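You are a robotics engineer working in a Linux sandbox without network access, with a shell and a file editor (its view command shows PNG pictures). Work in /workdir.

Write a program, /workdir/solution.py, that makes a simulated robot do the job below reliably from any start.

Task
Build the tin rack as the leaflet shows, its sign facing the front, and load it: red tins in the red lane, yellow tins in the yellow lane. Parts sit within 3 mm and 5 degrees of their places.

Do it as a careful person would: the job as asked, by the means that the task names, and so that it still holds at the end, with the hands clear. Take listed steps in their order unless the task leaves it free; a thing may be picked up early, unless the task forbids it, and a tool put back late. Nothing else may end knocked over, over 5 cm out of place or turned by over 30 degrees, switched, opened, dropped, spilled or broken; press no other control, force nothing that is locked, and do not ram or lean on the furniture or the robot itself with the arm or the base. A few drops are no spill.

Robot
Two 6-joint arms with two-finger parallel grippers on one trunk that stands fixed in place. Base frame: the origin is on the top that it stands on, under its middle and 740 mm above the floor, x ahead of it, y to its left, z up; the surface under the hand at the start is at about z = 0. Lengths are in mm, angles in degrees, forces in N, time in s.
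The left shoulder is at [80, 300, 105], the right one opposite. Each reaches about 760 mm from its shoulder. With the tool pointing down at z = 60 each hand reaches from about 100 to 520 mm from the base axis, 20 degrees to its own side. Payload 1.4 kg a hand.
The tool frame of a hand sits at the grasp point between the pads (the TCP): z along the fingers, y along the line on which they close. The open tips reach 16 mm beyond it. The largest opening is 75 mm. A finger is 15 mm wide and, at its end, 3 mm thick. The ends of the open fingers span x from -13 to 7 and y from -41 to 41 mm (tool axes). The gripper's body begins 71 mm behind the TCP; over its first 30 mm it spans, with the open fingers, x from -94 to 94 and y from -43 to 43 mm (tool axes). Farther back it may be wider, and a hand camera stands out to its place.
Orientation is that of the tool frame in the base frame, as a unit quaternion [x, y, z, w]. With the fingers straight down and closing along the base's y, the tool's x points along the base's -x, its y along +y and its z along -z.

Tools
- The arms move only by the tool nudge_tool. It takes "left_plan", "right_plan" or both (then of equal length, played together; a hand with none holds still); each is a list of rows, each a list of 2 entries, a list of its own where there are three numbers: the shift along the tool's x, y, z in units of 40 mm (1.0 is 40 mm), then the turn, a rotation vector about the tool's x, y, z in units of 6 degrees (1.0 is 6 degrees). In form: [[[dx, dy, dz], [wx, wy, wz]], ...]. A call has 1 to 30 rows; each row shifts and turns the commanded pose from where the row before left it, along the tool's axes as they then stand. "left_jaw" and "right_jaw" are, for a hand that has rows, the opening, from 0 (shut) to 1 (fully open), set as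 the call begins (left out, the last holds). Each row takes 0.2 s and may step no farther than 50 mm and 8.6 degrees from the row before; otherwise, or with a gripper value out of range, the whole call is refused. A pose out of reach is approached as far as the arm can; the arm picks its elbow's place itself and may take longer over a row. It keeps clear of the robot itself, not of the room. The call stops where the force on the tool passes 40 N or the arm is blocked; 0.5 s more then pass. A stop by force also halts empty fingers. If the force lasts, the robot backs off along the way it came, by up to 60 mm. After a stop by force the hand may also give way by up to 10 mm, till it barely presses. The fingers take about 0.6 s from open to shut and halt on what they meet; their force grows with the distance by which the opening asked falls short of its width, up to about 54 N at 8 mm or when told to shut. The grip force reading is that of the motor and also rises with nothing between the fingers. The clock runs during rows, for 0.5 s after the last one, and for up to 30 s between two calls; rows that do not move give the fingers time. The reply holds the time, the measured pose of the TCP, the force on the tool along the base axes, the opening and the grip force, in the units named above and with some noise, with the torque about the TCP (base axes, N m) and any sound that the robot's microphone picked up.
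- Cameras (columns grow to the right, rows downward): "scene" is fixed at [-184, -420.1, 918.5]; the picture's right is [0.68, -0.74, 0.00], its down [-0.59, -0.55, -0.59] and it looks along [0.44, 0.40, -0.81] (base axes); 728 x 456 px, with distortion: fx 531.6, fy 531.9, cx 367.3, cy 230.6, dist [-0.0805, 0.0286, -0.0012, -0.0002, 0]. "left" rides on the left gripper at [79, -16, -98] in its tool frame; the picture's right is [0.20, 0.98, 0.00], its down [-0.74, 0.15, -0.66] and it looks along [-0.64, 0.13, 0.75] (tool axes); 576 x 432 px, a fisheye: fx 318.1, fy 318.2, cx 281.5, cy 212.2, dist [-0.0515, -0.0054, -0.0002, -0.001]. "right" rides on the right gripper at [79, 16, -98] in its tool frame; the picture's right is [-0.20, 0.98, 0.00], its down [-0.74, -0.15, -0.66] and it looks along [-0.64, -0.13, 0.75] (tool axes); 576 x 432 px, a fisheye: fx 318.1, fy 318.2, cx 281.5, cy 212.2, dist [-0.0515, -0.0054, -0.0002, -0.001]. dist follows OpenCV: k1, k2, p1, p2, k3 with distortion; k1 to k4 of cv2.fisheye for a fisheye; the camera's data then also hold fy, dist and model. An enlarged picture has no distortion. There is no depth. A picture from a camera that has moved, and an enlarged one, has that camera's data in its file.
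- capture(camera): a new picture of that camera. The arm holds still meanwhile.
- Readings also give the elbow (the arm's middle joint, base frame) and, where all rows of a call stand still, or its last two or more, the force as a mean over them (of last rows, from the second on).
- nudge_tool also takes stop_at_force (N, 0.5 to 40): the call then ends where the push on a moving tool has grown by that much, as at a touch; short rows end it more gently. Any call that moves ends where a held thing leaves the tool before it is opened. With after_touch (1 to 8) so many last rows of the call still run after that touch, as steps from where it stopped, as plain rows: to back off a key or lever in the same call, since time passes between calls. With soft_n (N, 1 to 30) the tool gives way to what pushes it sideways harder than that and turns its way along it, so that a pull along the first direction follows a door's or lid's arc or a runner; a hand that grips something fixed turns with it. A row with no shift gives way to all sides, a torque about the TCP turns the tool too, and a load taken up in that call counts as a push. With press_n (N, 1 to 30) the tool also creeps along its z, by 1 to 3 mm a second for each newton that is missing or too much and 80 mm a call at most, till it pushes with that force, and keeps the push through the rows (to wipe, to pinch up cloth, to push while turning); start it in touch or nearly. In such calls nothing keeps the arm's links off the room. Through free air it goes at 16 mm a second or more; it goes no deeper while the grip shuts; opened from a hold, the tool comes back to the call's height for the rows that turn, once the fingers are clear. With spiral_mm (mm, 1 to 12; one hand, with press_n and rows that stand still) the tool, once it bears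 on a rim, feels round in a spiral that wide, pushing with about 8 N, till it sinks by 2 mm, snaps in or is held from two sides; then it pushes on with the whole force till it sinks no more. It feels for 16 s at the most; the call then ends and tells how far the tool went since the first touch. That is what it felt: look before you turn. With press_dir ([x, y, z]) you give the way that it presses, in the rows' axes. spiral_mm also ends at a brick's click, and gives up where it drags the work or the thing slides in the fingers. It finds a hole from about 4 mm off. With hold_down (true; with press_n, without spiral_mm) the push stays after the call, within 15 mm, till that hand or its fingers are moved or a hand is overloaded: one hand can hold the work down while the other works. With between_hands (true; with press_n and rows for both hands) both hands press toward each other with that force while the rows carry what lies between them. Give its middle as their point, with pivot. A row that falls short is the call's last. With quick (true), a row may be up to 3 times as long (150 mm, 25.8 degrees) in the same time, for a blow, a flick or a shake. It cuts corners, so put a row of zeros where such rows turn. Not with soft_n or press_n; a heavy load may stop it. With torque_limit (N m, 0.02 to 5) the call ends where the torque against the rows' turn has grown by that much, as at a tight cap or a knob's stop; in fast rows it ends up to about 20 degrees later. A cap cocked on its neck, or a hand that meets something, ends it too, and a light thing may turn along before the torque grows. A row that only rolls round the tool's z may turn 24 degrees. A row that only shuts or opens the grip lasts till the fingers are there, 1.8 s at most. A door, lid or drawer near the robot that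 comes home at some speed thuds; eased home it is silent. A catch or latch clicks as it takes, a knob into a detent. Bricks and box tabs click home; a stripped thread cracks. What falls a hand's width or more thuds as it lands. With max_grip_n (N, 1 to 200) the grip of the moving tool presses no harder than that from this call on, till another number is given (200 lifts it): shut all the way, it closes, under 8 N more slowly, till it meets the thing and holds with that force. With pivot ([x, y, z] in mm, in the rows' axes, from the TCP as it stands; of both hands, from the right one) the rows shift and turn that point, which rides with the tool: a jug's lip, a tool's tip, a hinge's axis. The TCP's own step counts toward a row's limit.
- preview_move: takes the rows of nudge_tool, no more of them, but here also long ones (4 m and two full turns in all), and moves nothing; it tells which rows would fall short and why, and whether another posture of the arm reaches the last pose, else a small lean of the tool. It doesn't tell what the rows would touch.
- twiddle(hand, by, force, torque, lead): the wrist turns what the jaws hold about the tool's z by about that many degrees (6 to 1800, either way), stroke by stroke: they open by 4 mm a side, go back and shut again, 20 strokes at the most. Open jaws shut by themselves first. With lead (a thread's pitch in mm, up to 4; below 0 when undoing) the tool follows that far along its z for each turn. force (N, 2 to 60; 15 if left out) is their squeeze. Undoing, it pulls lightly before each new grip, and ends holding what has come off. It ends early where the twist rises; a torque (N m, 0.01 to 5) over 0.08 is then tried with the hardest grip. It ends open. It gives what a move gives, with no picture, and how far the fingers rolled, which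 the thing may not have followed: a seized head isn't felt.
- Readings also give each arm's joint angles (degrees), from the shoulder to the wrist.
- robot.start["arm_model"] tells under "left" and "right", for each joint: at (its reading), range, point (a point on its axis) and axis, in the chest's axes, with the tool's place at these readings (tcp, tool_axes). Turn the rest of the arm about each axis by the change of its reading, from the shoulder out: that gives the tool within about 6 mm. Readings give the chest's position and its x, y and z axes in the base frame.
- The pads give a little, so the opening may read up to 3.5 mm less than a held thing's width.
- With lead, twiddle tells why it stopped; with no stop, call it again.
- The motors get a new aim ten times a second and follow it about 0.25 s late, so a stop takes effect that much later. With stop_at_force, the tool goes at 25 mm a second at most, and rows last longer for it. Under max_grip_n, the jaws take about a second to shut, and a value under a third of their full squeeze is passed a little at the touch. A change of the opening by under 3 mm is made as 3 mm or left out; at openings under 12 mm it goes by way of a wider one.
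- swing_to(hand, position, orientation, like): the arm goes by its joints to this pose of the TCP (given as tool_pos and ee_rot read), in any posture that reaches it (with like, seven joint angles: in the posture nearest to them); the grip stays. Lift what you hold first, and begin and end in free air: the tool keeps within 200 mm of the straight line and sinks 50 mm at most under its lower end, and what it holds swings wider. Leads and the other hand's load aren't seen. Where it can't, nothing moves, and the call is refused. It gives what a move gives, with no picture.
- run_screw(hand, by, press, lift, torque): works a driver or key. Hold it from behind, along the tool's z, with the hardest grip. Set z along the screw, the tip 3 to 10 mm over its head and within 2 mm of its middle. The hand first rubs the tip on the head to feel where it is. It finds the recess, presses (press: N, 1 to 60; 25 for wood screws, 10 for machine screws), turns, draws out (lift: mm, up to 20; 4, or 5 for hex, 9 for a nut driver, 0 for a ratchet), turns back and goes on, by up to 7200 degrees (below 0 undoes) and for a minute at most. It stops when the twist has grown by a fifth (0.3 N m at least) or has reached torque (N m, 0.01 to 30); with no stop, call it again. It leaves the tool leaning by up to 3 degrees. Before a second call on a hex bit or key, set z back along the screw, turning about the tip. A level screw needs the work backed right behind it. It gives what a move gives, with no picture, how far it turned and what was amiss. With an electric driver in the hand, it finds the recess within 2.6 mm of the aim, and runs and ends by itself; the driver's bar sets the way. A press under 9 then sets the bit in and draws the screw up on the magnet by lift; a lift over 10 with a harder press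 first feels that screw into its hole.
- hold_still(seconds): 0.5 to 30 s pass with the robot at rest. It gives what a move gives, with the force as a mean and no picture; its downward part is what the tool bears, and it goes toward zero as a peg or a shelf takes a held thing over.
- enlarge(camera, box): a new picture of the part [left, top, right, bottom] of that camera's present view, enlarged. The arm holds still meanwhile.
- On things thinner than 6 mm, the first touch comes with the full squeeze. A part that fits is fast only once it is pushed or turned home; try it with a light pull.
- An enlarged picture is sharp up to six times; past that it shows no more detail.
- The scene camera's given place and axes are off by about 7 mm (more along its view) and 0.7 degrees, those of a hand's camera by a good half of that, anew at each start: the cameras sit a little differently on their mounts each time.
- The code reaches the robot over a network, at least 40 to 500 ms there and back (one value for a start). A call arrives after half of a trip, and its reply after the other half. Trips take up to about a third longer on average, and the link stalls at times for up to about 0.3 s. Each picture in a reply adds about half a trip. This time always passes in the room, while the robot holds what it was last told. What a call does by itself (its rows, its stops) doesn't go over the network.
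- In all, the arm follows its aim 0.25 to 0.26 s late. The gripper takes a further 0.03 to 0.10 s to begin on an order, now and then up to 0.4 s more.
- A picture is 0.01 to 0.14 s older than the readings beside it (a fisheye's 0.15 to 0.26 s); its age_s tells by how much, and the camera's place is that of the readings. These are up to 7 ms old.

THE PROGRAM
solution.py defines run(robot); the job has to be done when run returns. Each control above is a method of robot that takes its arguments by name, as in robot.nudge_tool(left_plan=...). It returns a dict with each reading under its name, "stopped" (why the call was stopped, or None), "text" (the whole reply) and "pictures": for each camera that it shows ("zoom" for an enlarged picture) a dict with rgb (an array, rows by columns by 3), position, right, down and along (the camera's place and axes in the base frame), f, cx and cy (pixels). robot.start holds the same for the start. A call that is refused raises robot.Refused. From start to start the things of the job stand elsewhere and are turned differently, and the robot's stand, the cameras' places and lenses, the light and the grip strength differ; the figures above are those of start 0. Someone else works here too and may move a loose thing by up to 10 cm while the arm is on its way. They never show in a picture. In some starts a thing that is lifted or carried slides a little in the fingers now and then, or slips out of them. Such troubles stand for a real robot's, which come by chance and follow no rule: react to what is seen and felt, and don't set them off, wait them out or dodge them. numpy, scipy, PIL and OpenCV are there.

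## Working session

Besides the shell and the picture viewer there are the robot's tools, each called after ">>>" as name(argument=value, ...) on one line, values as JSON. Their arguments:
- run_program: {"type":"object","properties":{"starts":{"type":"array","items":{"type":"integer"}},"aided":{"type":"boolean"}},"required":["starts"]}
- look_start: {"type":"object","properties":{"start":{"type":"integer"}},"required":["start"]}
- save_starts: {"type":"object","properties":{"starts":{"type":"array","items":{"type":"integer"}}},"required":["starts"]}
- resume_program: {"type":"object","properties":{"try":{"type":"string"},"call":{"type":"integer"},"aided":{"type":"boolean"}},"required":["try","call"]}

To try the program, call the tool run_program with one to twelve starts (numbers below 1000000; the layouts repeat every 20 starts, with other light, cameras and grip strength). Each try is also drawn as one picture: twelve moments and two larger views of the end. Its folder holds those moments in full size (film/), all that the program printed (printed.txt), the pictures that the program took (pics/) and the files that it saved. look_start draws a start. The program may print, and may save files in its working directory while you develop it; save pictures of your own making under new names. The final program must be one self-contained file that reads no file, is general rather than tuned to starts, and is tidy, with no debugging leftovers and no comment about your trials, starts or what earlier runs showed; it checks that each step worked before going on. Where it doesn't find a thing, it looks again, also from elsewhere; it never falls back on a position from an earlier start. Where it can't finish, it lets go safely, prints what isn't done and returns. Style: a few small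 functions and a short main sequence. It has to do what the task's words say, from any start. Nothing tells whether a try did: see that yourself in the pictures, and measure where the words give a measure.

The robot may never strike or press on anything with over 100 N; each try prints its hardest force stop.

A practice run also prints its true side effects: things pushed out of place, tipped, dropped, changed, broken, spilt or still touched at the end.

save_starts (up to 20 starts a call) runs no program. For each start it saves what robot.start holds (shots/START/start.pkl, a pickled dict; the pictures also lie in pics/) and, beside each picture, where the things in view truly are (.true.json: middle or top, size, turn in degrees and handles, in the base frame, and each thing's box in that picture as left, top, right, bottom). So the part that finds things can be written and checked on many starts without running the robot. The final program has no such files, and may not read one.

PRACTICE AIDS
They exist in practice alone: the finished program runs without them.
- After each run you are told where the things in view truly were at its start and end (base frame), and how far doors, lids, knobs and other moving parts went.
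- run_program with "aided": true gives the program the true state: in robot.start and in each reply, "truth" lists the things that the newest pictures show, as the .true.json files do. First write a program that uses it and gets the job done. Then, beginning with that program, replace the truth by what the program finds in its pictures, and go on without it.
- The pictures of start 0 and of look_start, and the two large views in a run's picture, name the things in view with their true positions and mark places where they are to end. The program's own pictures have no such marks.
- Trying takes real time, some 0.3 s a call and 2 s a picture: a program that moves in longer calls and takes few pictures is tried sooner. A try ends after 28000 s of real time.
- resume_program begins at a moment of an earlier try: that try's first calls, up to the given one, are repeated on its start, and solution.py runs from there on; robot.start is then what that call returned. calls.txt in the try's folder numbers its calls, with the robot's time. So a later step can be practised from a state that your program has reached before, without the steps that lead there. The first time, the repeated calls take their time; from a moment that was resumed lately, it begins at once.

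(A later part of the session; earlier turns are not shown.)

```bash
cd /workdir; cat src/f_plan.py src/g_look.py
```

```text
# ---------------------------------------------------------------- keeping clear

class Obstacles:
    """All that an arm has to keep clear of, as convex solids in the robot's frame."""

    def __init__(self, arm, ignore=(), floor=0.0):
        world = arm.world
        solids = list(world.surroundings)
        if arm.other not in ignore:
            solids += limbs(arm.other.side, arm.other.q + arm.other.errors()) + [hull(apply(arm.other.pose(), arm.other.shape.rim))]
        for part in world.parts:
            if part.known and part.parent is not arm and part not in ignore:
                to_part = inv(part.pose())
                solids += [planes @ to_part for planes in part.shape.solids]
        self.arm, self.planes, self.floor = arm, np.vstack(solids), floor
        self.starts = np.cumsum([0] + [len(planes) for planes in solids[:-1]])
        self.points = np.vstack([arm.shape.rim, arm.load_points()])

    def gap(self, T, points=None):
        """The least distance to an obstacle with the tool at T; below 0 inside one."""
        points = apply(T, self.points if points is None else points)
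        outside = np.maximum.reduceat(self.planes[:, :3] @ points.T + self.planes[:, 3:], self.starts)
        return min(outside.min(), points[:, 2].min() - self.floor)

    def gap_at(self, q):
        return self.gap(tool_at(self.arm.side, q + self.arm.errors()))


def limbs(side, q):
    """Convex solids round an arm's links and its camera."""
    cube, frames = corners(*[(-38, 38)] * 3), links(side, q)
    joints = [T[:3, 3] for T in frames[1:5]] + [apply(frames[-1], (-HAND[0], 0, -140))]
    return [hull(np.vstack([a + cube, b + cube])) for a, b in zip(joints, joints[1:])] + [hull(apply(frames[-1], CAMERA_BOX))]


def standing_things(leaflet=None):
    """The camera mast, the arms' feet and the leaflet, given by the middle of its foot.

    Till that is known, a slab covers all the parts too.
    """
    x, y, wide = (440, 60, 330) if leaflet is None else (*leaflet, 240)
    solids = [corners((-200, 35), (-60, 60), (0, 900)),
              corners((20, 105), (245, 355), (0, 150)), corners((20, 105), (-355, -245), (0, 150)),
              np.vstack([corners((x, 750), (y - wide, y + wide), [0]), corners((x + 160, 750), (y - wide, y + wide), [280])])]
    if leaflet is None:
        solids.append(corners((100, 700), (-600, 800), (0, 95)))
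    return [hull(points) for points in solids]


def routes(arm, goal, clear):
    """Clear ways to the readings goal, the shortest first, through places drawn at random above the direct one."""
    rng, nodes = np.random.default_rng(1), [arm.q, goal]

    @lru_cache(None)
    def passable(i, j):
        return all(map(clear, rng.permutation(np.linspace(nodes[i], nodes[j], int(abs(nodes[j] - nodes[i]).max() / 2.5) + 2))))

    if passable(0, 1):
        yield [goal]
    for size in np.linspace(0.15, 1, 120):
        q = arm.q + (goal - arm.q) * np.clip(rng.uniform(-0.4, 1.4), 0, 1)
        if rng.random() < 0.5:
            q = arm.nearest(shift(*size * rng.normal([0, 0, 100], 45)) @ tool_at(arm.side, q + arm.errors()))
        else:
            q = np.clip(q + size * rng.normal([0, -35, 20, 0, 0, 0], [6, 12, 22, 18, 8, 5]), LIMITS[:, 0] + 4, LIMITS[:, 1] - 4)
        if clear(q):
            nodes.append(q)
    lengths = cdist(nodes, nodes) + 10
    lengths[0, 1] = 0
    while True:
        before, way = dijkstra(lengths, indices=0, return_predecessors=True)[1], [1]
        while way[0] > 0:
            way.insert(0, before[way[0]])
        if way[0] < 0:
            return
        legs = sorted(zip(way, way[1:]), key=min)
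        blocked = next((leg for leg in legs if not passable(*leg)), None)
        if not blocked:
            yield [nodes[i] for i in way[1:]]
        lengths[blocked or (slice(None), way[1])] = 0


def in_reach(arm, route):
    path = arm.stations(route)
    preview = arm.world.robot.preview_move(**{arm.side + "_plan": arm.rows(path[::-(len(path) // 30 + 1)][::-1])})
    if "fall short" in preview["text"]: log("PREVIEW", preview["text"])
    return "fall short" not in preview["text"]


def travel(arm, goal, margin=25.0, **options):
    """Go by the joints to the readings goal, keeping clear by the margin except near both ends."""
    obstacles = Obstacles(arm)
    ends = [(tool_at(arm.side, q)[:3, 3], max(obstacles.gap_at(q), -3) - 2) for q in (arm.q, goal)]

    def clear(q, share):
        at = tool_at(arm.side, q)[:3, 3]
        return obstacles.gap_at(q) >= min([share * margin] + [gap + share * 0.15 * np.linalg.norm(at - end) for end, gap in ends])

    for share in (1, 0.6, 0.3):
        for route in islice(routes(arm, goal, partial(clear, share=share)), 4):
            if in_reach(arm, route):
                return arm.swing(route, **options)
    raise Mishap("there is no clear way")


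def vantages(arm, point, distance, bearing, steep, spread=20.0, margin=30.0, aside=0.0):
    """Costs and joint readings, best first, from which the camera has the point in the free upper half of its picture."""
    rng, obstacles, options = np.random.default_rng(0), Obstacles(arm), []
    for _ in range(2000):
        slant, reach = rng.uniform(5, 65), distance * rng.uniform(0.7, 1.2)
        sight = shift(*point) @ turn(Z, bearing + rng.uniform(-spread, spread)) @ turn(Y, 180 - slant) @ turn(Z, rng.uniform(0, 180))
        T = sight @ shift(z=-reach) @ turn(Y, rng.uniform(-aside, aside)) @ turn(X, -VIEW_ABOVE_AXIS) @ inv(arm.mount)
        q = arm.joints(T)
        if room_of(q) > 6 and np.linalg.norm(T[:2, 3] - SHOULDER[arm.side][:2]) > 190:
            cost = abs(slant - steep) / 30 + 3 * abs(reach / distance - 1) + np.linalg.norm(q - arm.q) / 200 + abs(q[4]) / 100
            options.append((cost, T, q))
    options.sort(key=lambda option: option[0])
    return ((cost, q) for cost, T, q in options if obstacles.gap(T) > margin)


VIEW_ABOVE_AXIS = 19.0


# ---------------------------------------------------------------- finding things

FROM_ABOVE = {BASE: ([(0, 200, 244)], TOP), KIT: ([(-69, 196, 12), (-23, 196, 12)], 38), RAMP: ([(0, 152, 36)], 24),
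              TINS["red"]: ([(0, 64, 52)], 42), TINS["yellow"]: ([(0, 64, 52)], 42)}
LEVELS = {RAMP: (4, TOP), TINS["red"]: (36, TIN_R), TINS["yellow"]: (36, TIN_R)}
DOUBTS = {RAMP: (7, 7, 5, 3, 3, 5), TINS["red"]: (7, 7, 1, 0.01, 0.5, 5), TINS["yellow"]: (7, 7, 1, 0.01, 0.5, 5)}
ON_TABLE, NUDGED = (8, 8, 0.2, 0.05, 0.05, 4), ((6, 6, 3, 3, 3, 5),)
TABLE_VIEWS = [(330, -200), (300, -380), (500, -330), (220, -150), (300, 60), (300, 300)]


def look_at(arm, point, distance, swing=0.0, steep=15.0):
    bearing = own_bearing(arm, point) + swing
    for spread, margin, share in ((20, 40, 1), (35, 25, 0.9), (70, 25, 0.8), (180, 20, 0.7)):
        for _, q in vantages(arm, point, share * distance, bearing, steep, spread, margin):
            return travel(arm, q, opening=75)
    raise Mishap("no view of that place")


def own_bearing(arm, point):
    return np.degrees(np.arctan2(*(point - SHOULDER[arm.side])[1::-1]))


def locate(arm, picture, part, guesses, sigmas):
    """Take the best fit from some guesses for the part's pose, if it is a good one."""
    world, best, before = arm.world, None, (part.parent, part.anchor, arm.world.x.copy(), arm.world.P.copy())
    for guess in guesses:
        part.put(guess, sigmas)
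        fit = world.measure(arm, picture, part)
        best = max(best or (fit, guess), (fit, guess), key=lambda option: merit(option[0]))
    part.known = sound(best[0], 0.68) and best[0].cover > 0.75
    if part.known:
        part.put(best[1], np.multiply(sigmas, (5, 5, 1, 1, 1, 3)))
        world.learn(arm, part, best[0])
    else:
        part.parent, part.anchor, world.x, world.P = before
    return part.known


def spot(arm, picture, parts):
    """Find in one picture as many as show of some like parts that aren't known yet."""
    world, shape = arm.world, parts[0].shape
    for T in sightings(picture, arm.camera(), world.blockers(arm, None), shape.colour, *FROM_ABOVE[shape]):
        missing = [part for part in parts if not part.known]
        taken = [part for part in world.parts if part.known and part.shape is shape]
        on_leaflet = T[0, 3] > 500 and T[1, 3] > world.base.pose()[1, 3] - 215
        if missing and not on_leaflet and all(np.linalg.norm((part.pose() - T)[:2, 3]) > 30 for part in taken):
            middle = shift(y=-np.mean([patch[0] for patch in FROM_ABOVE[shape][0]]))
            levels = LEVELS.get(shape, [0])[:None if world.troubles else 1]
            guesses = [T @ inv(middle) @ shift(z=level) @ turn(Z, yaw) @ middle for level in levels for yaw in (0, 180)]
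            locate(arm, picture, missing[0], guesses, DOUBTS.get(shape, ON_TABLE))


def views(world, places, arm=None):
    """Pictures of the places from above, then again from other sides, each with the arm that took it."""
    for swing, place in product((0, 50, -50), places):
        point = np.array([*place, 20.0])
        eye = arm or min((one for one in world.arms if not one.load), key=lambda one: np.linalg.norm(point - SHOULDER[one.side]))
        with suppress(Mishap):
            make_way(eye.other, point)
            look_at(eye, point, 400, swing)
            yield eye, eye.snap()


def search(arm, groups, places):
    """Look round till all parts of the groups are found."""
    for _, picture in views(arm.world, places, arm):
        for parts in groups:
            if not all(part.known for part in parts):
                spot(arm, picture, parts)
        missing = {part.shape.name for parts in groups for part in parts if not part.known}
        if not missing:
            return
    raise Mishap("not all the parts are found")


def study(arm, part, swings, distance=340.0):
    """Look at a part from several sides, which also tells the arm's errors."""
    for swing in swings:
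        with suppress(Mishap):
            make_way(arm.other, part.pose()[:3, 3])
            look_at(arm, part.pose()[:3, 3], distance, swing, 28)
            arm.world.see(arm, arm.snap(), part)


def make_way(arm, *points):
    """Take an arm out to its own side, if it is near one of the points."""
    side = np.sign(SHOULDER[arm.side][1])
    out = max([300] + [side * point[1] + 230 for point in points])
    if side * arm.pose()[1, 3] < out - 20:
        travel(arm, arm.nearest(shift(340, side * out, 170) @ DOWN))


def find_again(part):
    """Look for a part that has gone missing: where it was last, then all over the table."""
    world, last = part.world, part.pose()[:2, 3]
    places = [last] + sorted(np.array(TABLE_VIEWS), key=lambda place: np.linalg.norm(place - last))[:5]
    for i, (eye, picture) in enumerate(views(world, places)):
        upright = part.shape is BASE or part.parent is world.kit
        part.known = i % len(places) == 0 and world.see(eye, picture, part, 0.7, (ON_TABLE,) if upright else NUDGED)
        if not part.known and part.shape in FROM_ABOVE:
            spot(eye, picture, [part])
        if part.known:
            return
    raise Mishap(f"the {part.shape.name} can't be found")


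def survey(world):
    """Find the base and all the parts."""
    left, right = world.arms
    for arm in world.arms:
        world.see(arm, arm.lens, arm)
        arm.line(arm.pose() @ shift(60, 0, -35), 30)
        arm.feel_friction()
    base, kit = Part(world, BASE), Part(world, KIT)
    world.base, world.kit = base, kit
    search(left, [[base]], [(320, 60), (330, -10), (330, 130)])
    study(left, base, (40, -40))
    search(left, [[kit]], [(x, base.pose()[1, 3] + y) for x, y in ((330, 290), (290, 260), (370, 320))])
    study(left, kit, (45,), 380)
    kit.shape, plates = BARE_BOARD, [Part(world, shape) for shape, _ in PLATES]
    for plate, (_, y) in zip(plates, PLATES):
        plate.put(kit.pose() @ shift(0, y, BOARD), (0.7, 0.3, 0.1, 0.3, 0.05, 0.2), kit)
    study(right, base, (0, -40, 40))
    ramps, reds, yellows = ([Part(world, shape) for _ in range(n)] for shape, n in ((RAMP, 2), (TINS["red"], 3), (TINS["yellow"], 3)))
    search(right, [reds, yellows, ramps], TABLE_VIEWS[:4])
    basket = apply(kit.pose(), corners((-200, 200), (165, 450), (0, 100)))
    behind = max([450, base.pose()[0, 3] + 130] + [tin.pose()[0, 3] + 50 for tin in reds])
    world.surroundings = standing_things((behind, base.pose()[1, 3])) + [hull(basket)]
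    return ramps, plates[3:], plates[1:3], plates[0], reds, yellows
```

```bash
cd /workdir; cat src/h_grip.py
```

```text
# ---------------------------------------------------------------- taking and placing

Handling = namedtuple("Handling", "offsets tips twins slack dip bite")
UPRIGHT, TURNED = [np.eye(4)], [np.eye(4), turn(Z, 180)]
LEANING = [shift(z=17) @ turn(X, lean) @ shift(z=abs(lean) / 4 - 17) for lean in (0, -8, 8, -16, 16)]
ROLLED = [turn(Z, yaw) @ turn(X, roll) for yaw in (0, 180) for roll in range(-30, 31, 10)]
HANDLING = {WALL: Handling((5, -10, 20), 25, UPRIGHT, 4, 4, 6), RAMP: Handling((12, 25, 0), 8.5, LEANING, 3, 4, 5),
            BAR: Handling((-36, -26, -16, 16, 26, 36), 15, TURNED, 5, 0, 8),
            SIGN: Handling((-36, -26, -16, 16, 26, 36), 15, UPRIGHT, 4, 5, 6),
            **{tin: Handling((0, -6, 6, -12, 12), -17, ROLLED, 14, 12, 8) for tin in TINS.values()}}
SLID = (5, 0, 10, 0, 4, 0), (10, 0, 15, 0, 20, 0)
PECKS = [(0, 0)] + [(1.5 * size * x, 1.2 * size * y) for size in (1, 2) for x, y in ((1, 1), (-1, -1), (1, -1), (-1, 1))]
Seat = namedtuple("Seat", "pose cost depth end", defaults=(0, 1))
Grip = namedtuple("Grip", "ease arm twin tool seat")


def ease_of(obstacles, T, points, rise):
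    """From 0 (just possible) to 1, how well the tool can be at T, rise from there and move along its fingers."""
    room = lambda U: room_of(obstacles.arm.joints(U))
    free = (min(room(T), room(shift(z=rise) @ T), room(T @ shift(z=-55)) + 15) - 3) / 8
    return free if free < 0 else min(free, (min(obstacles.gap(T @ shift(z=-back), points) for back in (0, 20)) - 0.5) / 4, 1)


def first(option):
    return option[0]


def best_seat(obstacles, part, tool, seats):
    """How easy the easiest of the seats is with the tool at this pose on the part, and that seat."""
    points, base = hand_shape(part.shape.thickness + 5).rim, part.world.base.pose()
    return max(((ease_of(obstacles, base @ seat.pose @ tool, points, seat.depth + 7) - seat.cost, seat)
                for seat in seats), key=first)


def grips(arm, part, seats):
    """Merits and grips that suit both where the part is and one of its seats."""
    how, points = HANDLING[part.shape], hand_shape(part.shape.thickness + 18).rim
    here, there = Obstacles(arm, [arm.other]), Obstacles(arm, [arm.other, part])
    for x, tilt, side in product(how.offsets, range(-50, 51, 5), (0, 180)):
        height = how.tips + 16 * np.cos(np.radians(tilt)) + (how.tips > 0) * 7 * abs(np.sin(np.radians(tilt)))
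        tool = shift(x, 0, height) @ turn(Z, side) @ DOWN @ turn(Y, tilt)
        ease, twin = max(((ease_of(here, part.pose() @ twin @ tool, points, 12) - abs(twin[1, 2]) * (2 if part.shape is RAMP else 0.5), twin)
                          for twin in how.twins), key=first)
        if ease > -0.5:
            other, seat = best_seat(there, part, tool, seats)
            cost = abs(tilt) / 100 + abs(x - max(how.offsets[0], 0)) / 100 + (part.shape in (BAR, SIGN)) * inv(tool)[0, 3] / 300
            yield min(ease, other) + 0.2 * (ease + other) - cost, Grip(min(ease, other), arm, twin, tool, seat)


def choose_grip(arm, part, seats):
    """The best grip of this arm or, where that is poor, of the other one."""
    options = list(grips(arm, part, seats))
    if not options or max(options, key=first)[1].ease < 0.2:
        options += [(merit - 0.2, grip) for merit, grip in grips(arm.other, part, seats)]
    grip = max(options, key=first, default=(0, None))[1]
    if grip is None or grip.ease < -0.5:
        raise Mishap(f"there is no way to grip the {part.shape.name}")
    log("grip", part.shape.name, round(grip.ease, 2), grip.tool[:3, 3], grip.tool[:3, 2], grip.twin[1, :3], vector_of(grip.seat.pose), grip.arm.side)
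    return grip


def held_grip(part, seats):
    """The grip that a hand has on the part now, with the seat that suits it best."""
    arm, tool = part.parent, inv(part.pose()) @ part.parent.pose()
    ease, seat = best_seat(Obstacles(arm, [arm.other]), part, tool, seats)
    return Grip(ease + seat.cost, arm, np.eye(4), tool, seat)


def check_grip(arm, part):
    """The fingers' opening tells whether the part is still between them."""
    if abs(arm.opening + 1 - part.shape.thickness) > 2.6 or arm.opening < 0.8:
        if part.parent is arm:
            part.put(part.pose(), np.ones(6))
        part.known = False
        arm.jaw(min(part.shape.thickness + 22, 73))
        raise Mishap(f"the {part.shape.name} is not between the fingers")


def release(arm, opening):
    arm.jaw(opening)
    arm.line(arm.pose() @ shift(z=-55))


def pick(part, grip, lift=50):
    """Take the part, looking on the way in that it is still there, and lift it clear."""
    world, arm = part.world, grip.arm
    goal = lambda back: part.pose() @ grip.twin @ grip.tool @ shift(z=-back)
    travel(arm, arm.nearest(goal(60)), opening=min(part.shape.thickness + 22, 73))
    in_rails = part.parent is world.kit
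    part.doubt((4 if part.shape.round else 1.5, 1.5, 0.5, 0, 0, 0.5))
    for back, least in ((22, 0.6), (0, 0.5)):
        picture = arm.snap()
        if not (world.see(arm, picture, part, least, () if in_rails else NUDGED) or world.see(arm, picture, part, sure=0.8)):
            part.known = False
            raise Mishap(f"the {part.shape.name} is not where it was")
        arm.line(goal(back), 12)
    arm.jaw(0)
    check_grip(arm, part)
    start, off = arm.pose(), vector_of(inv(goal(0)) @ arm.pose()) * (1, 0, 1, 0, 1, 0)
    if in_rails:
        arm.line(shift(z=22) @ start, 12, touching=True)
        log("rise", (arm.pose() - start)[:3, 3])
        if arm.pose()[2, 3] < start[2, 3] + 12:
            arm.line(start, 12, touching=True)
            release(arm, part.shape.thickness + 16)
            world.kit.doubt(ON_TABLE)
            part.known = False
            raise Mishap(f"the {part.shape.name} sticks in its rails")
    part.origin = start, part.pose(), part.parent
    part.put(arm.pose() @ inv(grip.tool @ pose_of(off)), (2, 0.6, 2, 0.7, 1.5, 0.7), arm)
    arm.line(shift(z=lift) @ start, 12)
    check_grip(arm, part)


def blur_of(lens, camera, shape, T, solids):
    """How unsure, in mm, a picture from that camera pose would leave a shape at T."""
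    M = inv(camera) @ T
    edges = seen_edges(lens, shape, M, [(inv(camera) @ U, planes, margin) for U, planes, margin in solids if planes is not shape.solids[0]])
    J = edge_motion(lens, M, edges)[3] * np.linalg.norm(M[:3, 3]) / 300 if len(edges) else np.zeros((0, 6))
    return np.sqrt(np.diag(inv(J.T @ J + 0.1 * np.eye(6))) @ (1, 1, 1, 1, 1, 1))


def watch(part, grip):
    """Bring the free hand out of the way, to where its camera will best see the rack and the part over its seat."""
    world, arm, eye, base = part.world, grip.arm, grip.arm.other, part.world.base.pose()
    T, tool = shift(z=grip.seat.depth / 2) @ base @ grip.seat.pose, grip.tool
    if part.shape.round:
        return make_way(eye, T[:3, 3], part.pose()[:3, 3])
    hand = hand_shape(part.shape.thickness)
    solids = [(other.pose(), planes, 0.0) for other in world.parts if other.known and other is not part for planes in other.shape.solids]
    solids += [(T @ tool, planes, 1.5) for planes in hand.solids]
    working = limbs(arm.side, joints_for(arm.side, T @ tool)[0])
    solids += [(np.eye(4), planes, 0.0) for planes in working]
    ends = [np.vstack([apply(shift(z=z) @ U @ tool, hand.rim) for z in (0, 70)]) for U in (T, part.pose() @ grip.twin)]
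    busy, berth = [hull(np.vstack(ends))] + [hull(points) for points in ends] + working, 60 + 20 * min(world.troubles, 3)

    def cost(q):
        pose = tool_at(eye.side, q + eye.errors())
        gaps = [(apply(pose, eye.shape.rim) @ planes[:, :3].T + planes[:, 3]).max(1).min() for planes in busy]
        if min(gaps[1:]) < berth:
            return 99 + berth - min(gaps[1:])
        fingers = [(pose, planes, 1.5) for planes in hand_shape(75).solids]
        blur = sum(blur_of(eye.lens, pose @ eye.mount, shape, U, solids + fingers) for shape, U in ((part.shape, T), (BASE, base)))
        stale = world.troubles > 0 and np.linalg.norm((pose @ eye.mount - eye.camera())[:3, 3]) < 80
        return np.log(blur) + max(0, 100 - gaps[0]) / 40 + 0.5 * stale

    point = apply(base, (0, 0, 45))
    options = [(cost(eye.q) - 0.15, eye.q)]
    for good, distance, aside in ((0.9, 390, 10), (3, 420, 28), (4, 480, 28)):
        if min(options, key=first)[0] > good:
            views = list(vantages(eye, point, distance, own_bearing(eye, point), 45, 55, 40, aside))
            options += [(cost(q) + extra / 10, q) for extra, q in views[::len(views) // 70 + 1]]
    best = min(options, key=first)
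    log("watch", round(np.exp(best[0]), 2), best[1])
    if best[1] is not eye.q:
        travel(eye, best[1], opening=75)


def built(world, *shapes):
    return [part for part in world.parts if part.shape in shapes and part.parent is world.base]


def overlook(eye, part, own=False):
    """A picture of the rack and a part, by the hand that handles it or the watching one. It tells where the rack is."""
    world, base = eye.world, eye.world.base
    picture = eye.snap(None if own else np.vstack([apply(thing.pose(), thing.shape.rim) for thing in (base, part)]))
    marks = built(world, WALL, BAR) if part.shape.round else built(world, WALL) if part.shape is BAR else []
    seen = [world.see(eye, picture, base, 0.75) if own else world.see(eye, picture, base, doubts=((3, 3, 0, 0, 0, 2),))]
    seen += [world.see(eye, picture, mark, 0.7) for mark in marks]
    if not any(seen) and own == part.shape.round:
        base.known = False
        raise Mishap("the rack is not where it was")
    return picture


def behold(arm, part, doubts, both=False):
    """Measure a part against the rack: a tin by the arm's own camera, other parts by the other arm's first."""
    seen = False
    for eye in (arm,) if part.shape.round else (arm.other, arm):
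        if both or not seen:
            seen = arm.world.see(eye, overlook(eye, part, eye is arm), part, doubts=() if seen else doubts) or seen
    return seen


def check_held(arm, part, both=False):
    check_grip(arm, part)
    part.doubt((1, 0, 1, 0, 0.7, 0))
    if not behold(arm, part, SLID, both):
        raise Mishap(f"the {part.shape.name} in the hand can't be made out")


def target(part, seat):
    """The seat's pose in the robot's frame; that of a bar or a tin is moved over as far as the walls lean."""
    base = part.world.base.pose()
    tops = [apply(inv(base) @ wall.pose(), (seat.pose[1, 3] - WALL_Y, 0, LOW))[0] for wall in built(part.world, WALL)]
    lean = np.mean(tops) if part.shape is BAR else np.median(tops) if part.shape.round else 0
    return base @ shift(lean) @ seat.pose


def misfit(part, T):
    """How far any point of the part is from where it would be at the pose T: across, and upward."""
    off = apply(part.pose(), part.shape.rim) - apply(T, part.shape.rim)
    return np.linalg.norm(off[:, :2], axis=1).max(), off[:, 2].max()


def way_down(arm, part, seat, offset=(0, 0), clearance=6):
    """Joint readings that take the held part from over its seat to a little below it.

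    One corner dips in first and is pushed to its end of the seat; then the part is levelled.
    """
    how, rim, T = HANDLING[part.shape], part.shape.rim, target(part, seat) @ shift(*offset)
    corner = shift(*T[:3, 3]) @ turn(Z, heading(T)) @ shift(*rim[np.argmax(rim @ (seat.end, 0, -10))] * (1, 0, 1))
    tool, inside = inv(corner) @ T @ inv(part.pose()) @ arm.pose(), max(seat.depth - how.bite, 0)
    dip = seat.end * how.dip * (seat.depth > 0)
    push = 5.5 * np.sign(dip)
    stages = np.array([(-push, seat.depth + clearance, dip), (-push, inside, dip), (push, inside, dip), (push, inside, 0), (0, inside, 0), (0, -3, 0)])
    way = [stages[0]] + [point for a, b in zip(stages, stages[1:]) for point in np.linspace(a, b, int(abs(b - a).max() / 3.6 + 1.99))[1:]]
    return [arm.nearest(corner @ shift(along, 0, height) @ turn(Y, tilt) @ tool) for along, height, tilt in way]


def line_up(arm, part, seat, offset):
    """Hover with the part just over its seat till the cameras agree. Gives the way down from there."""
    way = way_down(arm, part, seat, offset)
    for _ in range(3):
        arm.hover(way[0])
        check_held(arm, part, both=True)
        better = way_down(arm, part, seat, offset)
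        change = arm.apart(arm.q, better[0])
        log("change", round(change, 2))
        if change < 0.9 and arm.apart(way[0], better[0]) < 1.2:
            return way
        way = better
        if change < 3:
            break
    arm.hover(way[0])
    return way


def lower(arm, way):
    """Go down by stages, and stop where the readings show that the load is caught."""
    for i in range(1, len(way), 4):
        arm.swing(way[i:i + 4], touching=True)
        if (tool_at(arm.side, arm.q) - tool_at(arm.side, arm.aim))[2, 3] > 5:
            return


def let_go(arm, part):
    part.put(part.pose(), (1.5, 1.5, 1.5, 1, 1, 0.7), None if part.shape is BASE else arm.world.base)
    release(arm, part.shape.thickness + (7 if part.shape.round else 10))


def put_back(arm):
    """Lower the load onto the place that it was taken from, and let go."""
    part, (tool, T, parent) = arm.load, arm.load.origin
    sunk = max(0, apply(T, part.shape.rim)[:, 2].min() - apply(tool, arm.load_points())[:, 2].min())
    way = [arm.nearest(shift(z=height) @ tool) for height in np.arange(50 + sunk, -3, -2.5)]
    travel(arm, way[0], 35)
    arm.hover(way[0])
    lower(arm, way)
    part.put(T, (5, 2, 1, 1, 1, 2), parent)
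    part.known = False
    arm.jaw(part.shape.thickness + 3)
    release(arm, part.shape.thickness + 12)


def insert(arm, part, seat):
    """Try the seat, each time a little to another side, till the part is seen to be in."""
    slack = HANDLING[part.shape].slack
    for offset in PECKS:
        if held_grip(part, [seat]).ease < -0.8:
            raise Mishap(f"the {part.shape.name} has turned in the fingers")
        for wall in built(arm.world, WALL):
            wall.doubt((0, 0, 0, 0.4, 0, 0))
        way = line_up(arm, part, seat, offset)
        log("entry", offset, vector_of(inv(shift(z=seat.depth) @ target(part, seat)) @ part.pose()), "lean", (inv(arm.world.base.pose() @ seat.pose) @ target(part, seat))[0, 3].round(1))
        lower(arm, way)
        log("felt", vector_of(inv(target(part, seat)) @ part.pose()), round(misfit(part, target(part, seat))[1], 1))
        arm.world.base.doubt((0.5, 0.5, 0, 0, 0, 0.2))
        if misfit(part, target(part, seat))[1] < slack + 2:
            check_held(arm, part)
            log("seen", vector_of(inv(target(part, seat)) @ part.pose()), round(misfit(part, target(part, seat))[1], 1))
            if misfit(part, target(part, seat))[1] < slack:
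                return
    raise Mishap(f"the {part.shape.name} doesn't go in")


def place(arm, part, seat):
    """Carry the held part to its seat, put it in and let go."""
    seat = max((seat._replace(end=end) for end in (1, -1)), key=lambda seat: room_of(way_down(arm, part, seat, clearance=25)[0]))
    travel(arm, way_down(arm, part, seat, clearance=25)[0], 35)
    check_held(arm, part)
    if seat.depth:
        insert(arm, part, seat)
    else:
        arm.swing(way_down(arm, part, seat)[:-1], touching=True)
    let_go(arm, part)
```

```bash
cd /workdir; cat src/i_job.py devrun.py build.py sm.sh lg.sh t22.py devlib.py
```

```text
# ---------------------------------------------------------------- the job

ALONG = turn(Z, 90)
SLOPE = (RAMP_HIGH - RAMP_LOW) / 152
Step = namedtuple("Step", "arm part home seats")


def snug_step(arm, part, home, depth, rests=()):
    return Step(arm, part, home, [Seat(home, 0, depth)] + list(rests))


def tin_step(arm, tin, x, k):
    """Tin number k of a lane is let go a little uphill of where it will come to rest."""
    on_ramp = lambda y: shift(x, y, TOP - 5 + (RAMP_LOW + RAMP_HIGH) / 2 + SLOPE * (y - RAMP_Y) + TIN_R * np.hypot(1, SLOPE))
    y = WALL_Y - NOTCH + 3 + TIN_R + k * 2 * TIN_R / np.hypot(1, SLOPE)
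    releases = product((8, 11), (0, 10, 20), (5, 9, 13)) if k == 2 else product((14, 22, 32), (0, 10), [1])
    depth = lambda y: TOP - 8 + np.interp(y - WALL_Y, (-66, 74), (LOW, HIGH)) + TIN_R - on_ramp(y)[2, 3]
    seats = [Seat(shift(z=high) @ on_ramp(y + spare) @ turn(X, roll), spare / 150 + high / 40, depth(y + spare) - high)
             for spare, roll, high in releases]
    return Step(arm, tin, on_ramp(y), seats)


def leaflet(world, ramps, walls, bars, sign, reds, yellows):
    """The steps in the leaflet's order, with the parts' places in the base's frame."""
    left, right = world.arms
    rests = [Seat(shift(x, 0, TOP) @ turn(Z, yaw), 0.6 if 45 <= yaw <= 90 else 0.85)
             for x, yaw in product((60,), (50, 65, 120, 135, -50, -65, -120, -135, 30, 150, -30, -150))]
    steps = [snug_step(right, ramp, shift(x, RAMP_Y, TOP - 5) @ ALONG, 5, rests) for ramp, x in zip(ramps, (-40, 40))]
    steps += [snug_step(left, wall, shift(x, WALL_Y, TOP - 8) @ ALONG, 8) for wall, x in zip(walls, (-PITCH, 0, PITCH))]
    steps += [snug_step(left, bar, shift(0, WALL_Y + y, TOP - 8 + top - 28), 28) for bar, y, top in zip(bars[::-1], (NOTCH, -NOTCH), (HIGH, LOW))]
    steps += [snug_step(left, sign, shift(0, SIGN_Y, TOP - 8), 8)]
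    return steps + [tin_step(right, tin, x, k) for tins, x in ((reds, -40), (yellows, 40))
                    for k, tin in enumerate(sorted(tins, key=lambda tin: -tin.pose()[0, 3]))]


def turning_ways(base, yaw):
    """Poses of the base, lowest first, by which it could be lifted, turned by yaw and set down between its neighbours."""
    start, obstacles = base.pose(), Obstacles(base.world.left, [base, base.world.right], floor=-99)
    turned = lambda x, y, z, share: shift(x, y, z) @ turn(Z, heading(start) + share * yaw)
    gap = lambda x, y, z, shares: min(obstacles.gap(turned(x, y, z, share), BASE.rim) for share in shares)
    home = max(product((285, 300, 315), start[1, 3] + np.arange(-50, 51, 5)), key=lambda place: gap(*place, 0, [1]))
    shares = np.linspace(0, 1, 13)
    for z in (26, 38, 55, 75):
        spot = max(product(range(200, 290, 20), home[1] + np.arange(-40, 41, 8)), key=lambda place: gap(*place, z, shares))
        way = [turned(*place, z, 0) for place in np.linspace(start[:2, 3], spot, 6)] + [turned(*spot, z, share) for share in shares]
        way += [turned(*place, z, 1) for place in np.linspace(spot, home, 6)]
        if min(obstacles.gap(T, BASE.rim) for T in way) > 7:
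            yield way + [turned(*home, height, 1) for height in np.linspace(z, -2, 5)]


def turn_base(base):
    """Take the bare base by its middle rib and turn it, by a quarter or so at most, till its front is nearer the robot."""
    wanted = wrap(-90 - heading(base.pose()))
    for yaw in (wanted,) if abs(wanted) < 110 else (wanted / 2, wanted / 2 - 180 * np.sign(wanted)):
        for way in turning_ways(base, yaw):
            tools = [shift(z=TOP + 10) @ turn(Z, side) @ DOWN for side in (90, -90)]
            room, arm, tool = max(((min(room_of(arm.joints(T @ tool)) for T in way), arm, tool)
                                   for arm, tool in product(base.world.arms, tools)), key=first)
            log("turn", yaw, way[8][:3, 3], way[-1][:3, 3], room, arm.side)
            if room > 4:
                make_way(arm.other, base.pose()[:3, 3])
                pick(base, Grip(1, arm, np.eye(4), tool, None), way[0][2, 3] + 10)
                path = [arm.nearest(T @ inv(base.pose()) @ arm.pose()) for T in way[:1] * 5 + way]
                for i in range(0, len(path), 5):
                    arm.swing(path[i:i + 5], touching=i + 5 >= len(path))
                    log("base", vector_of(base.pose()), arm.sag)
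                check_grip(arm, base)
                let_go(arm, base)
                base.put(way[-1] @ shift(z=2), ON_TABLE)
                base.known = False
                return
    raise Mishap("the base can't be turned")


def at_home(step):
    across, up = misfit(step.part, step.part.world.base.pose() @ step.home)
    log("home?", step.part.known, vector_of(inv(step.part.world.base.pose() @ step.home) @ step.part.pose()), round(across, 1), round(up, 1))
    loose = step.part.shape.round
    return step.part.parent is step.part.world.base and across < (12 if loose else 6) and up < (5 if loose else 2.7)


def bring(step):
    """Take the step's part, unless a hand has it already, put it down and see where it has come to rest."""
    part, world = step.part, step.part.world
    if part.parent in world.arms:
        grip = held_grip(part, step.seats)
        if grip.ease < -0.8 or world.troubles % 4 == 3:
            return put_back(grip.arm)
        watch(part, grip)
    else:
        worthwhile = [seat for seat in step.seats if seat.depth or misfit(part, world.base.pose() @ seat.pose)[0] > 30]
        grip = choose_grip(step.arm, part, worthwhile)
        watch(part, grip)
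        pick(part, grip)
    arm = grip.arm
    place(arm, part, grip.seat)
    if part.shape.round:
        part.put(world.base.pose() @ step.home, (1.5, 2, 1, 0.01, 1, 1), world.base)
    if grip.seat.depth:
        part.known = behold(arm, part, NUDGED)
    else:
        part.put(world.base.pose() @ grip.seat.pose, (2, 2, 0.3, 0.2, 0.2, 1), world.base)


def back_off(world):
    """Note any load that is lost, and raise any hand that is close to something."""
    for arm in world.arms:
        if arm.load:
            with suppress(Mishap):
                check_grip(arm, arm.load)
        if Obstacles(arm).gap(arm.pose()) < 12:
            arm.line(shift(z=30) @ arm.pose())


def advance(step):
    """Do the next thing that the step needs. True once its part is seen in its place."""
    part, base = step.part, step.part.world.base
    if base.parent:
        put_back(base.parent)
    elif not base.known:
        find_again(base)
    elif abs(wrap(heading(base.pose()) + 90)) > 22 and not any(other.parent is base for other in part.world.parts):
        turn_base(base)
    elif not part.known:
        find_again(part)
    elif at_home(step):
        return True
    else:
        bring(step)
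    return False


def do(step):
    world, troubled = step.part.world, False
    world.troubles = 0
    for _ in range(16):
        try:
            if troubled:
                back_off(world)
            if advance(step):
                return
            troubled = False
        except Mishap as mishap:
            log("MISHAP", mishap); trouble(step, mishap)
            world.troubles, troubled = world.troubles + 1, True
    raise Mishap("gave up")


def run(robot):
    world = World(robot)
    steps = leaflet(world, *survey(world))
    for step in steps:
        do(step)
    for arm in world.arms:
        travel(arm, arm.park)
# ---- development helpers (never in the final file)
import pickle, time
np.set_printoptions(precision=2,suppress=True,linewidth=170)
LOG=open('log.txt','w')
def log(*a): print(*a,file=LOG,flush=True)
def truth_pose(t):
    n=t['name']; c=np.array(t['centre'],float); yaw=t['yaw']; z0=t['foot_top_z'][0]
    if n=='tin rack base': return BASE, shift(c[0],c[1],z0)@turn(Z,yaw)
    if n=='lane wall': return WALL, shift(c[0],c[1],z0)@turn(Z,yaw+90)
    if n=='cross bar': return BAR, shift(c[0],c[1],z0)@turn(Z,yaw)
    if n=='rack sign': return SIGN, shift(c[0],c[1],z0)@turn(Z,yaw)
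    if n=='lane ramp': return RAMP, shift(c[0],c[1],c[2]-16)@turn(Z,yaw+90)
    if n=='tomato paste tin': return TINS['red'], shift(*c)@turn(Z,yaw)
    if n=='chilli paste tin': return TINS['yellow'], shift(*c)@turn(Z,yaw)
    return None,None
_n=[0,None,None,0]
_measure=World.measure
_init=Picture.__init__
def _pinit(self,data):
    _init(self,data); self.data=data
Picture.__init__=_pinit
def _m(self,eye,picture,thing):
    guess,cov=self.expect(eye,thing); bl=self.blockers(eye,thing)
    t0=time.process_time()
    f=_measure(self,eye,picture,thing)
    if _n[1] is not picture:
        _n[0]+=1; _n[1]=picture; _n[3]=0
        im=cv2.resize(picture.data['rgb'][...,::-1],None,fx=1.5,fy=1.5,interpolation=cv2.INTER_CUBIC)
        _n[2]=(255*(im/255.)**0.7).astype(np.uint8)
    e=seen_edges(picture,thing.shape,f.pose,bl)
    for u,v in picture.project(apply(f.pose,e[:,:3])):
        cv2.circle(_n[2],(int((u+0.5)*24-8),int((v+0.5)*24-8)),9,(0,255,0) if f.share>=0.6 else (0,0,255),-1,cv2.LINE_AA,4)
    cv2.imwrite(f'o{_n[0]:03d}.jpg',_n[2],[1,88])
    pickle.dump(dict(pic=picture.data,name=thing.shape.name,guess=guess,cov=cov,blockers=bl,pose=f.pose,opening=eye.opening),open(f'm{_n[0]:03d}_{_n[3]}.pkl','wb')); _n[3]+=1
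    log(f'  o{_n[0]:03d} {eye.side[0]} {thing.shape.name:10s} {f.share:.2f}/{f.support:.2f}/{f.count} d',vector_of(inv(guess)@f.pose),'s',np.sqrt(np.diag(cov)),f'{time.process_time()-t0:.1f}s')
    return f
World.measure=_m
class Spy:
    def __init__(s,robot): s.r=robot; s.n=0; s.spent={}; s.t0=time.time(); s.start=robot.start; s.Refused=robot.Refused
    def __getattr__(s,name):
        f=getattr(s.r,name)
        def call(**k):
            t0=time.time(); r=f(**k); s.n+=1; s.spent[name]=s.spent.get(name,0)+time.time()-t0
            if 'time' in r and name not in('capture','enlarge'): s.last=r
            if 'truth' in r: s.truth=r['truth']
            if name not in('capture','enlarge','preview_move'):
                side='left' if 'left_plan' in k else 'right'
                o={a:(np.round(b,1).tolist() if not isinstance(b,str) else b) for a,b in k.items() if 'plan' not in a}
                extra=' '.join(l for l in r['text'].split('\n') if l.split(':')[0] not in s.start and 'mean force' not in l and 'joints allow' not in l)
                log(f"#{s.n} {r['time']:.0f}s {side[0]} {len(k.get(side+'_plan',[]))} {o or ''} p",np.array(r[side+'_tool_pos']).round(1),'f',np.array(r.get(side+'_mean force',r[side+'_wrist_force'])).round(),'q',np.array(r[side+'_joint angles'])[[0,1,3,4,5,6]].round().astype(int),'g',r[side+'_finger_gap'],r['stopped'] or '',extra[:300])
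            return r
        return call

# ---- checkpoints
import copyreg, os, glob, io
def _shape_named(n,o): return hand_shape(o) if n=='hand' else globals()[n]if n in globals() else TINS[n]
class _P(pickle.Pickler):
    def persistent_id(s,o):
        if isinstance(o,Spy): return ('robot',0)
        if isinstance(o,Shape):
            for n,v in list(globals().items())+list(TINS.items()):
                if v is o: return (n,0)
            return ('hand',75)
def checkpoint(tag,world,state):
    with open(f'ck_{tag}_{world.robot.n}.pkl','wb') as f: _P(f).dump((world,state))
    log('== checkpoint',tag,'call',world.robot.n,'real',round(time.time()-world.robot.t0),{k[:4]:round(v) for k,v in world.robot.spent.items()})
def restore(path,robot):
    class U(pickle.Unpickler):
        def persistent_load(s,k): return robot if k[0]=='robot' else _shape_named(*k)
        def find_class(s,m,n): return globals()[n] if n in('World','Arm','Part','Picture','Step','Seat') else super().find_class(m,n)
    world,state=U(open(path,'rb')).load()
    for a in world.arms: a.shape=hand_shape(round(a.opening*2)/2)
    return world,state
import sys as _sys, types as _types
_mod=_types.ModuleType('devsol'); _sys.modules['devsol']=_mod
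for _c in (World,Arm,Part,Picture): _c.__module__='devsol'; setattr(_mod,_c.__name__,_c)
_st={}
def trouble(step,mishap):
    _st['n']+=1; _st['all']+=1; print('  step',_st['k'],'call',_st['world'].robot.n,mishap)
    checkpoint(f"{_st['k']}m{_st['n']}",_st['world'],(_st['found'],_st['k']))
    if _st['n']>=_st['cfg'].get('mishaps',4): raise KeyboardInterrupt
def run(robot):
    robot=Spy(robot)
    cfg=eval(open('/workdir/cfg.txt').read())
    if cfg.get('resume'):
        path=glob.glob('/workdir/runs/%s*/ck_%s_*.pkl'%cfg['resume'])[0]
        world,(found,k0)=restore(path,robot); robot.n=int(path.split('_')[-1][:-4])
    else:
        world=World(robot); found=survey(world); k0=0
        for p in world.parts: log(p.shape.name,vector_of(p.pose()))
    steps=leaflet(world,*found); _st.update(world=world,found=found,cfg=cfg,all=0)
    try:
        for k,step in enumerate(steps):
            if k0<=k<cfg.get('until',99) and k not in cfg.get('skip',()):
                _st.update(k=k,n=0); checkpoint(k,world,(found,k))
                try: do(step)
                except KeyboardInterrupt:
                    back_off(world)
                    if any(a.load for a in world.arms) or _st['all']>=9 or not world.base.known: raise
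                    print('SKIPPED step',k)
    except (KeyboardInterrupt,Mishap) as e: print('STOPPED at step',k,e); return
    checkpoint(min(cfg.get('until',99),len(steps)),world,(found,cfg.get('until',99)))
    if 'until' not in cfg:
        for arm in world.arms: travel(arm,arm.park)
    print('done, real',round(time.time()-robot.t0))
import sys,glob
parts=sorted(f for f in glob.glob('/workdir/src/[a-x]_*.py'))
s=''.join(open(f).read() for f in parts)
open('/workdir/core.py','w').write(s)
for extra in sys.argv[1:]: s+='\n'+open(extra).read()
open('/workdir/solution.py','w').write(s)
#!/bin/bash
# sm.sh RUNDIRPREFIX : one line per step
for D in $(ls -d /workdir/runs/$1*); do echo "## $D"
python3 - $D <<'P'
import sys,re
out=''
for l in open(sys.argv[1]+'/log.txt'):
    l=re.sub(r'\s+',' ',l.strip())
    if l.startswith('=='): print(out); w=l.split(); out=f'{w[2]}@{w[4]}/{w[6]}s'
    elif l.startswith('grip'): out+=' '+l.split(' [')[0][5:]
    elif l.startswith('watch'): out+=' w'+l.split()[1]
    elif l.startswith('change'): out+=' c'+l.split()[1]
    elif l.startswith('felt'): out+=' F'+l.split()[-1]
    elif l.startswith('seen'): out+=' S'+l.split()[-1]
    elif l.startswith('home?') and float(l.split()[-2])<100: out+=' H'+'/'.join(l.split()[-2:])+('' if 'True' in l else '?')
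    elif l.startswith(('MISHAP','SYNC','turn','NOTE')): out+=' '+l[:90]
    elif l.startswith('PREVIEW'): out+=' P'
    elif re.match(r'o\d+',l) and ' base ' not in l and out and not (' wall ' in l and int(out.split('@')[0].split('m')[0])>4) and not (' cross ' in l and int(out.split('@')[0].split('m')[0])>7):
        m=re.match(r'(o\d+) (\w) (.*?) ([\d.]+)/([\d.]+)/(\d+) d \[(.*?)\]',l); d=[float(x) for x in m.group(7).split()]
        if float(m.group(4))<0.7 or max(map(abs,d[:3]))>5.5 and 'c' in out[-7:]+'c' and float(m.group(4))>0 and max(map(abs,d))>6.5: out+=f' <{m.group(1)}{m.group(2)} {m.group(3)[:4]} {m.group(4)}/{m.group(5)} {[round(x) for x in d]}>'.replace(', ',',')
print(out)
P
done
#!/bin/bash
# lg.sh RUNPREFIX FROM TO : compact log
D=$(ls -d /workdir/runs/$1* | tail -1)
sed -n "${2:-1},${3:-\$}p" $D/log.txt | grep -v "^#.* g [0-9.]* *$" | sed 's/ s \[.*//; s/  */ /g; s/np.float64//g; s/array//g' | cut -c1-${4:-200}
import re,glob,sys
for D in sorted(glob.glob('runs/02[578]*')):
    L=open(D+'/log.txt').read().split('\n'); out=[]; step=''
    F=lambda l: [int(float(x)) for x in re.search(r' f \[(.*?)\]',l).group(1).split()]
    for i,l in enumerate(L):
        if l.startswith('== checkpoint'): step=l.split()[2]
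        if l.startswith('entry'):
            before=next(x for x in L[i::-1] if x.startswith('#')); j=i+1; fs=[]
            while L[j].startswith('#'): fs.append(F(L[j])[2]); j+=1
            if L[j].startswith('felt'): out.append(f"{step}:{F(before)[2]}>{','.join(map(str,fs))}=F{float(L[j].split()[-1]):.0f}")
    print(D,' '.join(out))
import pickle, sys, time
sys.path.insert(0,'/workdir')
from core import *
import core
np.set_printoptions(precision=2,suppress=True,linewidth=170)
class Fake:
    def __init__(s,start): s.start=start
def truth_pose(t):
    """shape, pose (may be ambiguous for ramps)"""
    n=t['name']; c=np.array(t['centre'],float); yaw=t['yaw']; z0=t['foot_top_z'][0]
    if n=='tin rack base': return BASE, shift(c[0],c[1],z0)@turn(Z,yaw)
    if n=='lane wall': return WALL, shift(c[0],c[1],z0)@turn(Z,yaw+90)
    if n=='cross bar': return BAR, shift(c[0],c[1],z0)@turn(Z,yaw)
    if n=='rack sign': return SIGN, shift(c[0],c[1],z0)@turn(Z,yaw)
    if n=='lane ramp': return RAMP, shift(c[0],c[1],c[2]-16)@turn(Z,yaw+90)
    if n=='tomato paste tin': return TINS['red'], shift(*c)@turn(Z,yaw)
    if n=='chilli paste tin': return TINS['yellow'], shift(*c)@turn(Z,yaw)
    return None,None
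def draw(img,picture,shape,M,solids,s=1,colour=(0,255,0)):
    e=seen_edges(picture,shape,M,solids)
    for u,v in picture.project(apply(M,e[:,:3])):
        cv2.circle(img,(int((u+0.5)*s*16-8),int((v+0.5)*s*16-8)),10,colour,-1,cv2.LINE_AA,4)
def canvas(data,s=2,gamma=0.7):
    im=cv2.resize(data['rgb'][...,::-1],None,fx=s,fy=s,interpolation=cv2.INTER_CUBIC)
    return (255*(im/255.)**gamma).astype(np.uint8)
import glob,os
SH={s.name:s for s in (BASE,WALL,BAR,SIGN,RAMP,KIT,*TINS.values())}
def load(f):
    m=pickle.load(open(f,'rb')); m['shape']=SH.get(m['name']) or hand_shape(m['opening']); m['picture']=Picture(m['pic']); return m
```

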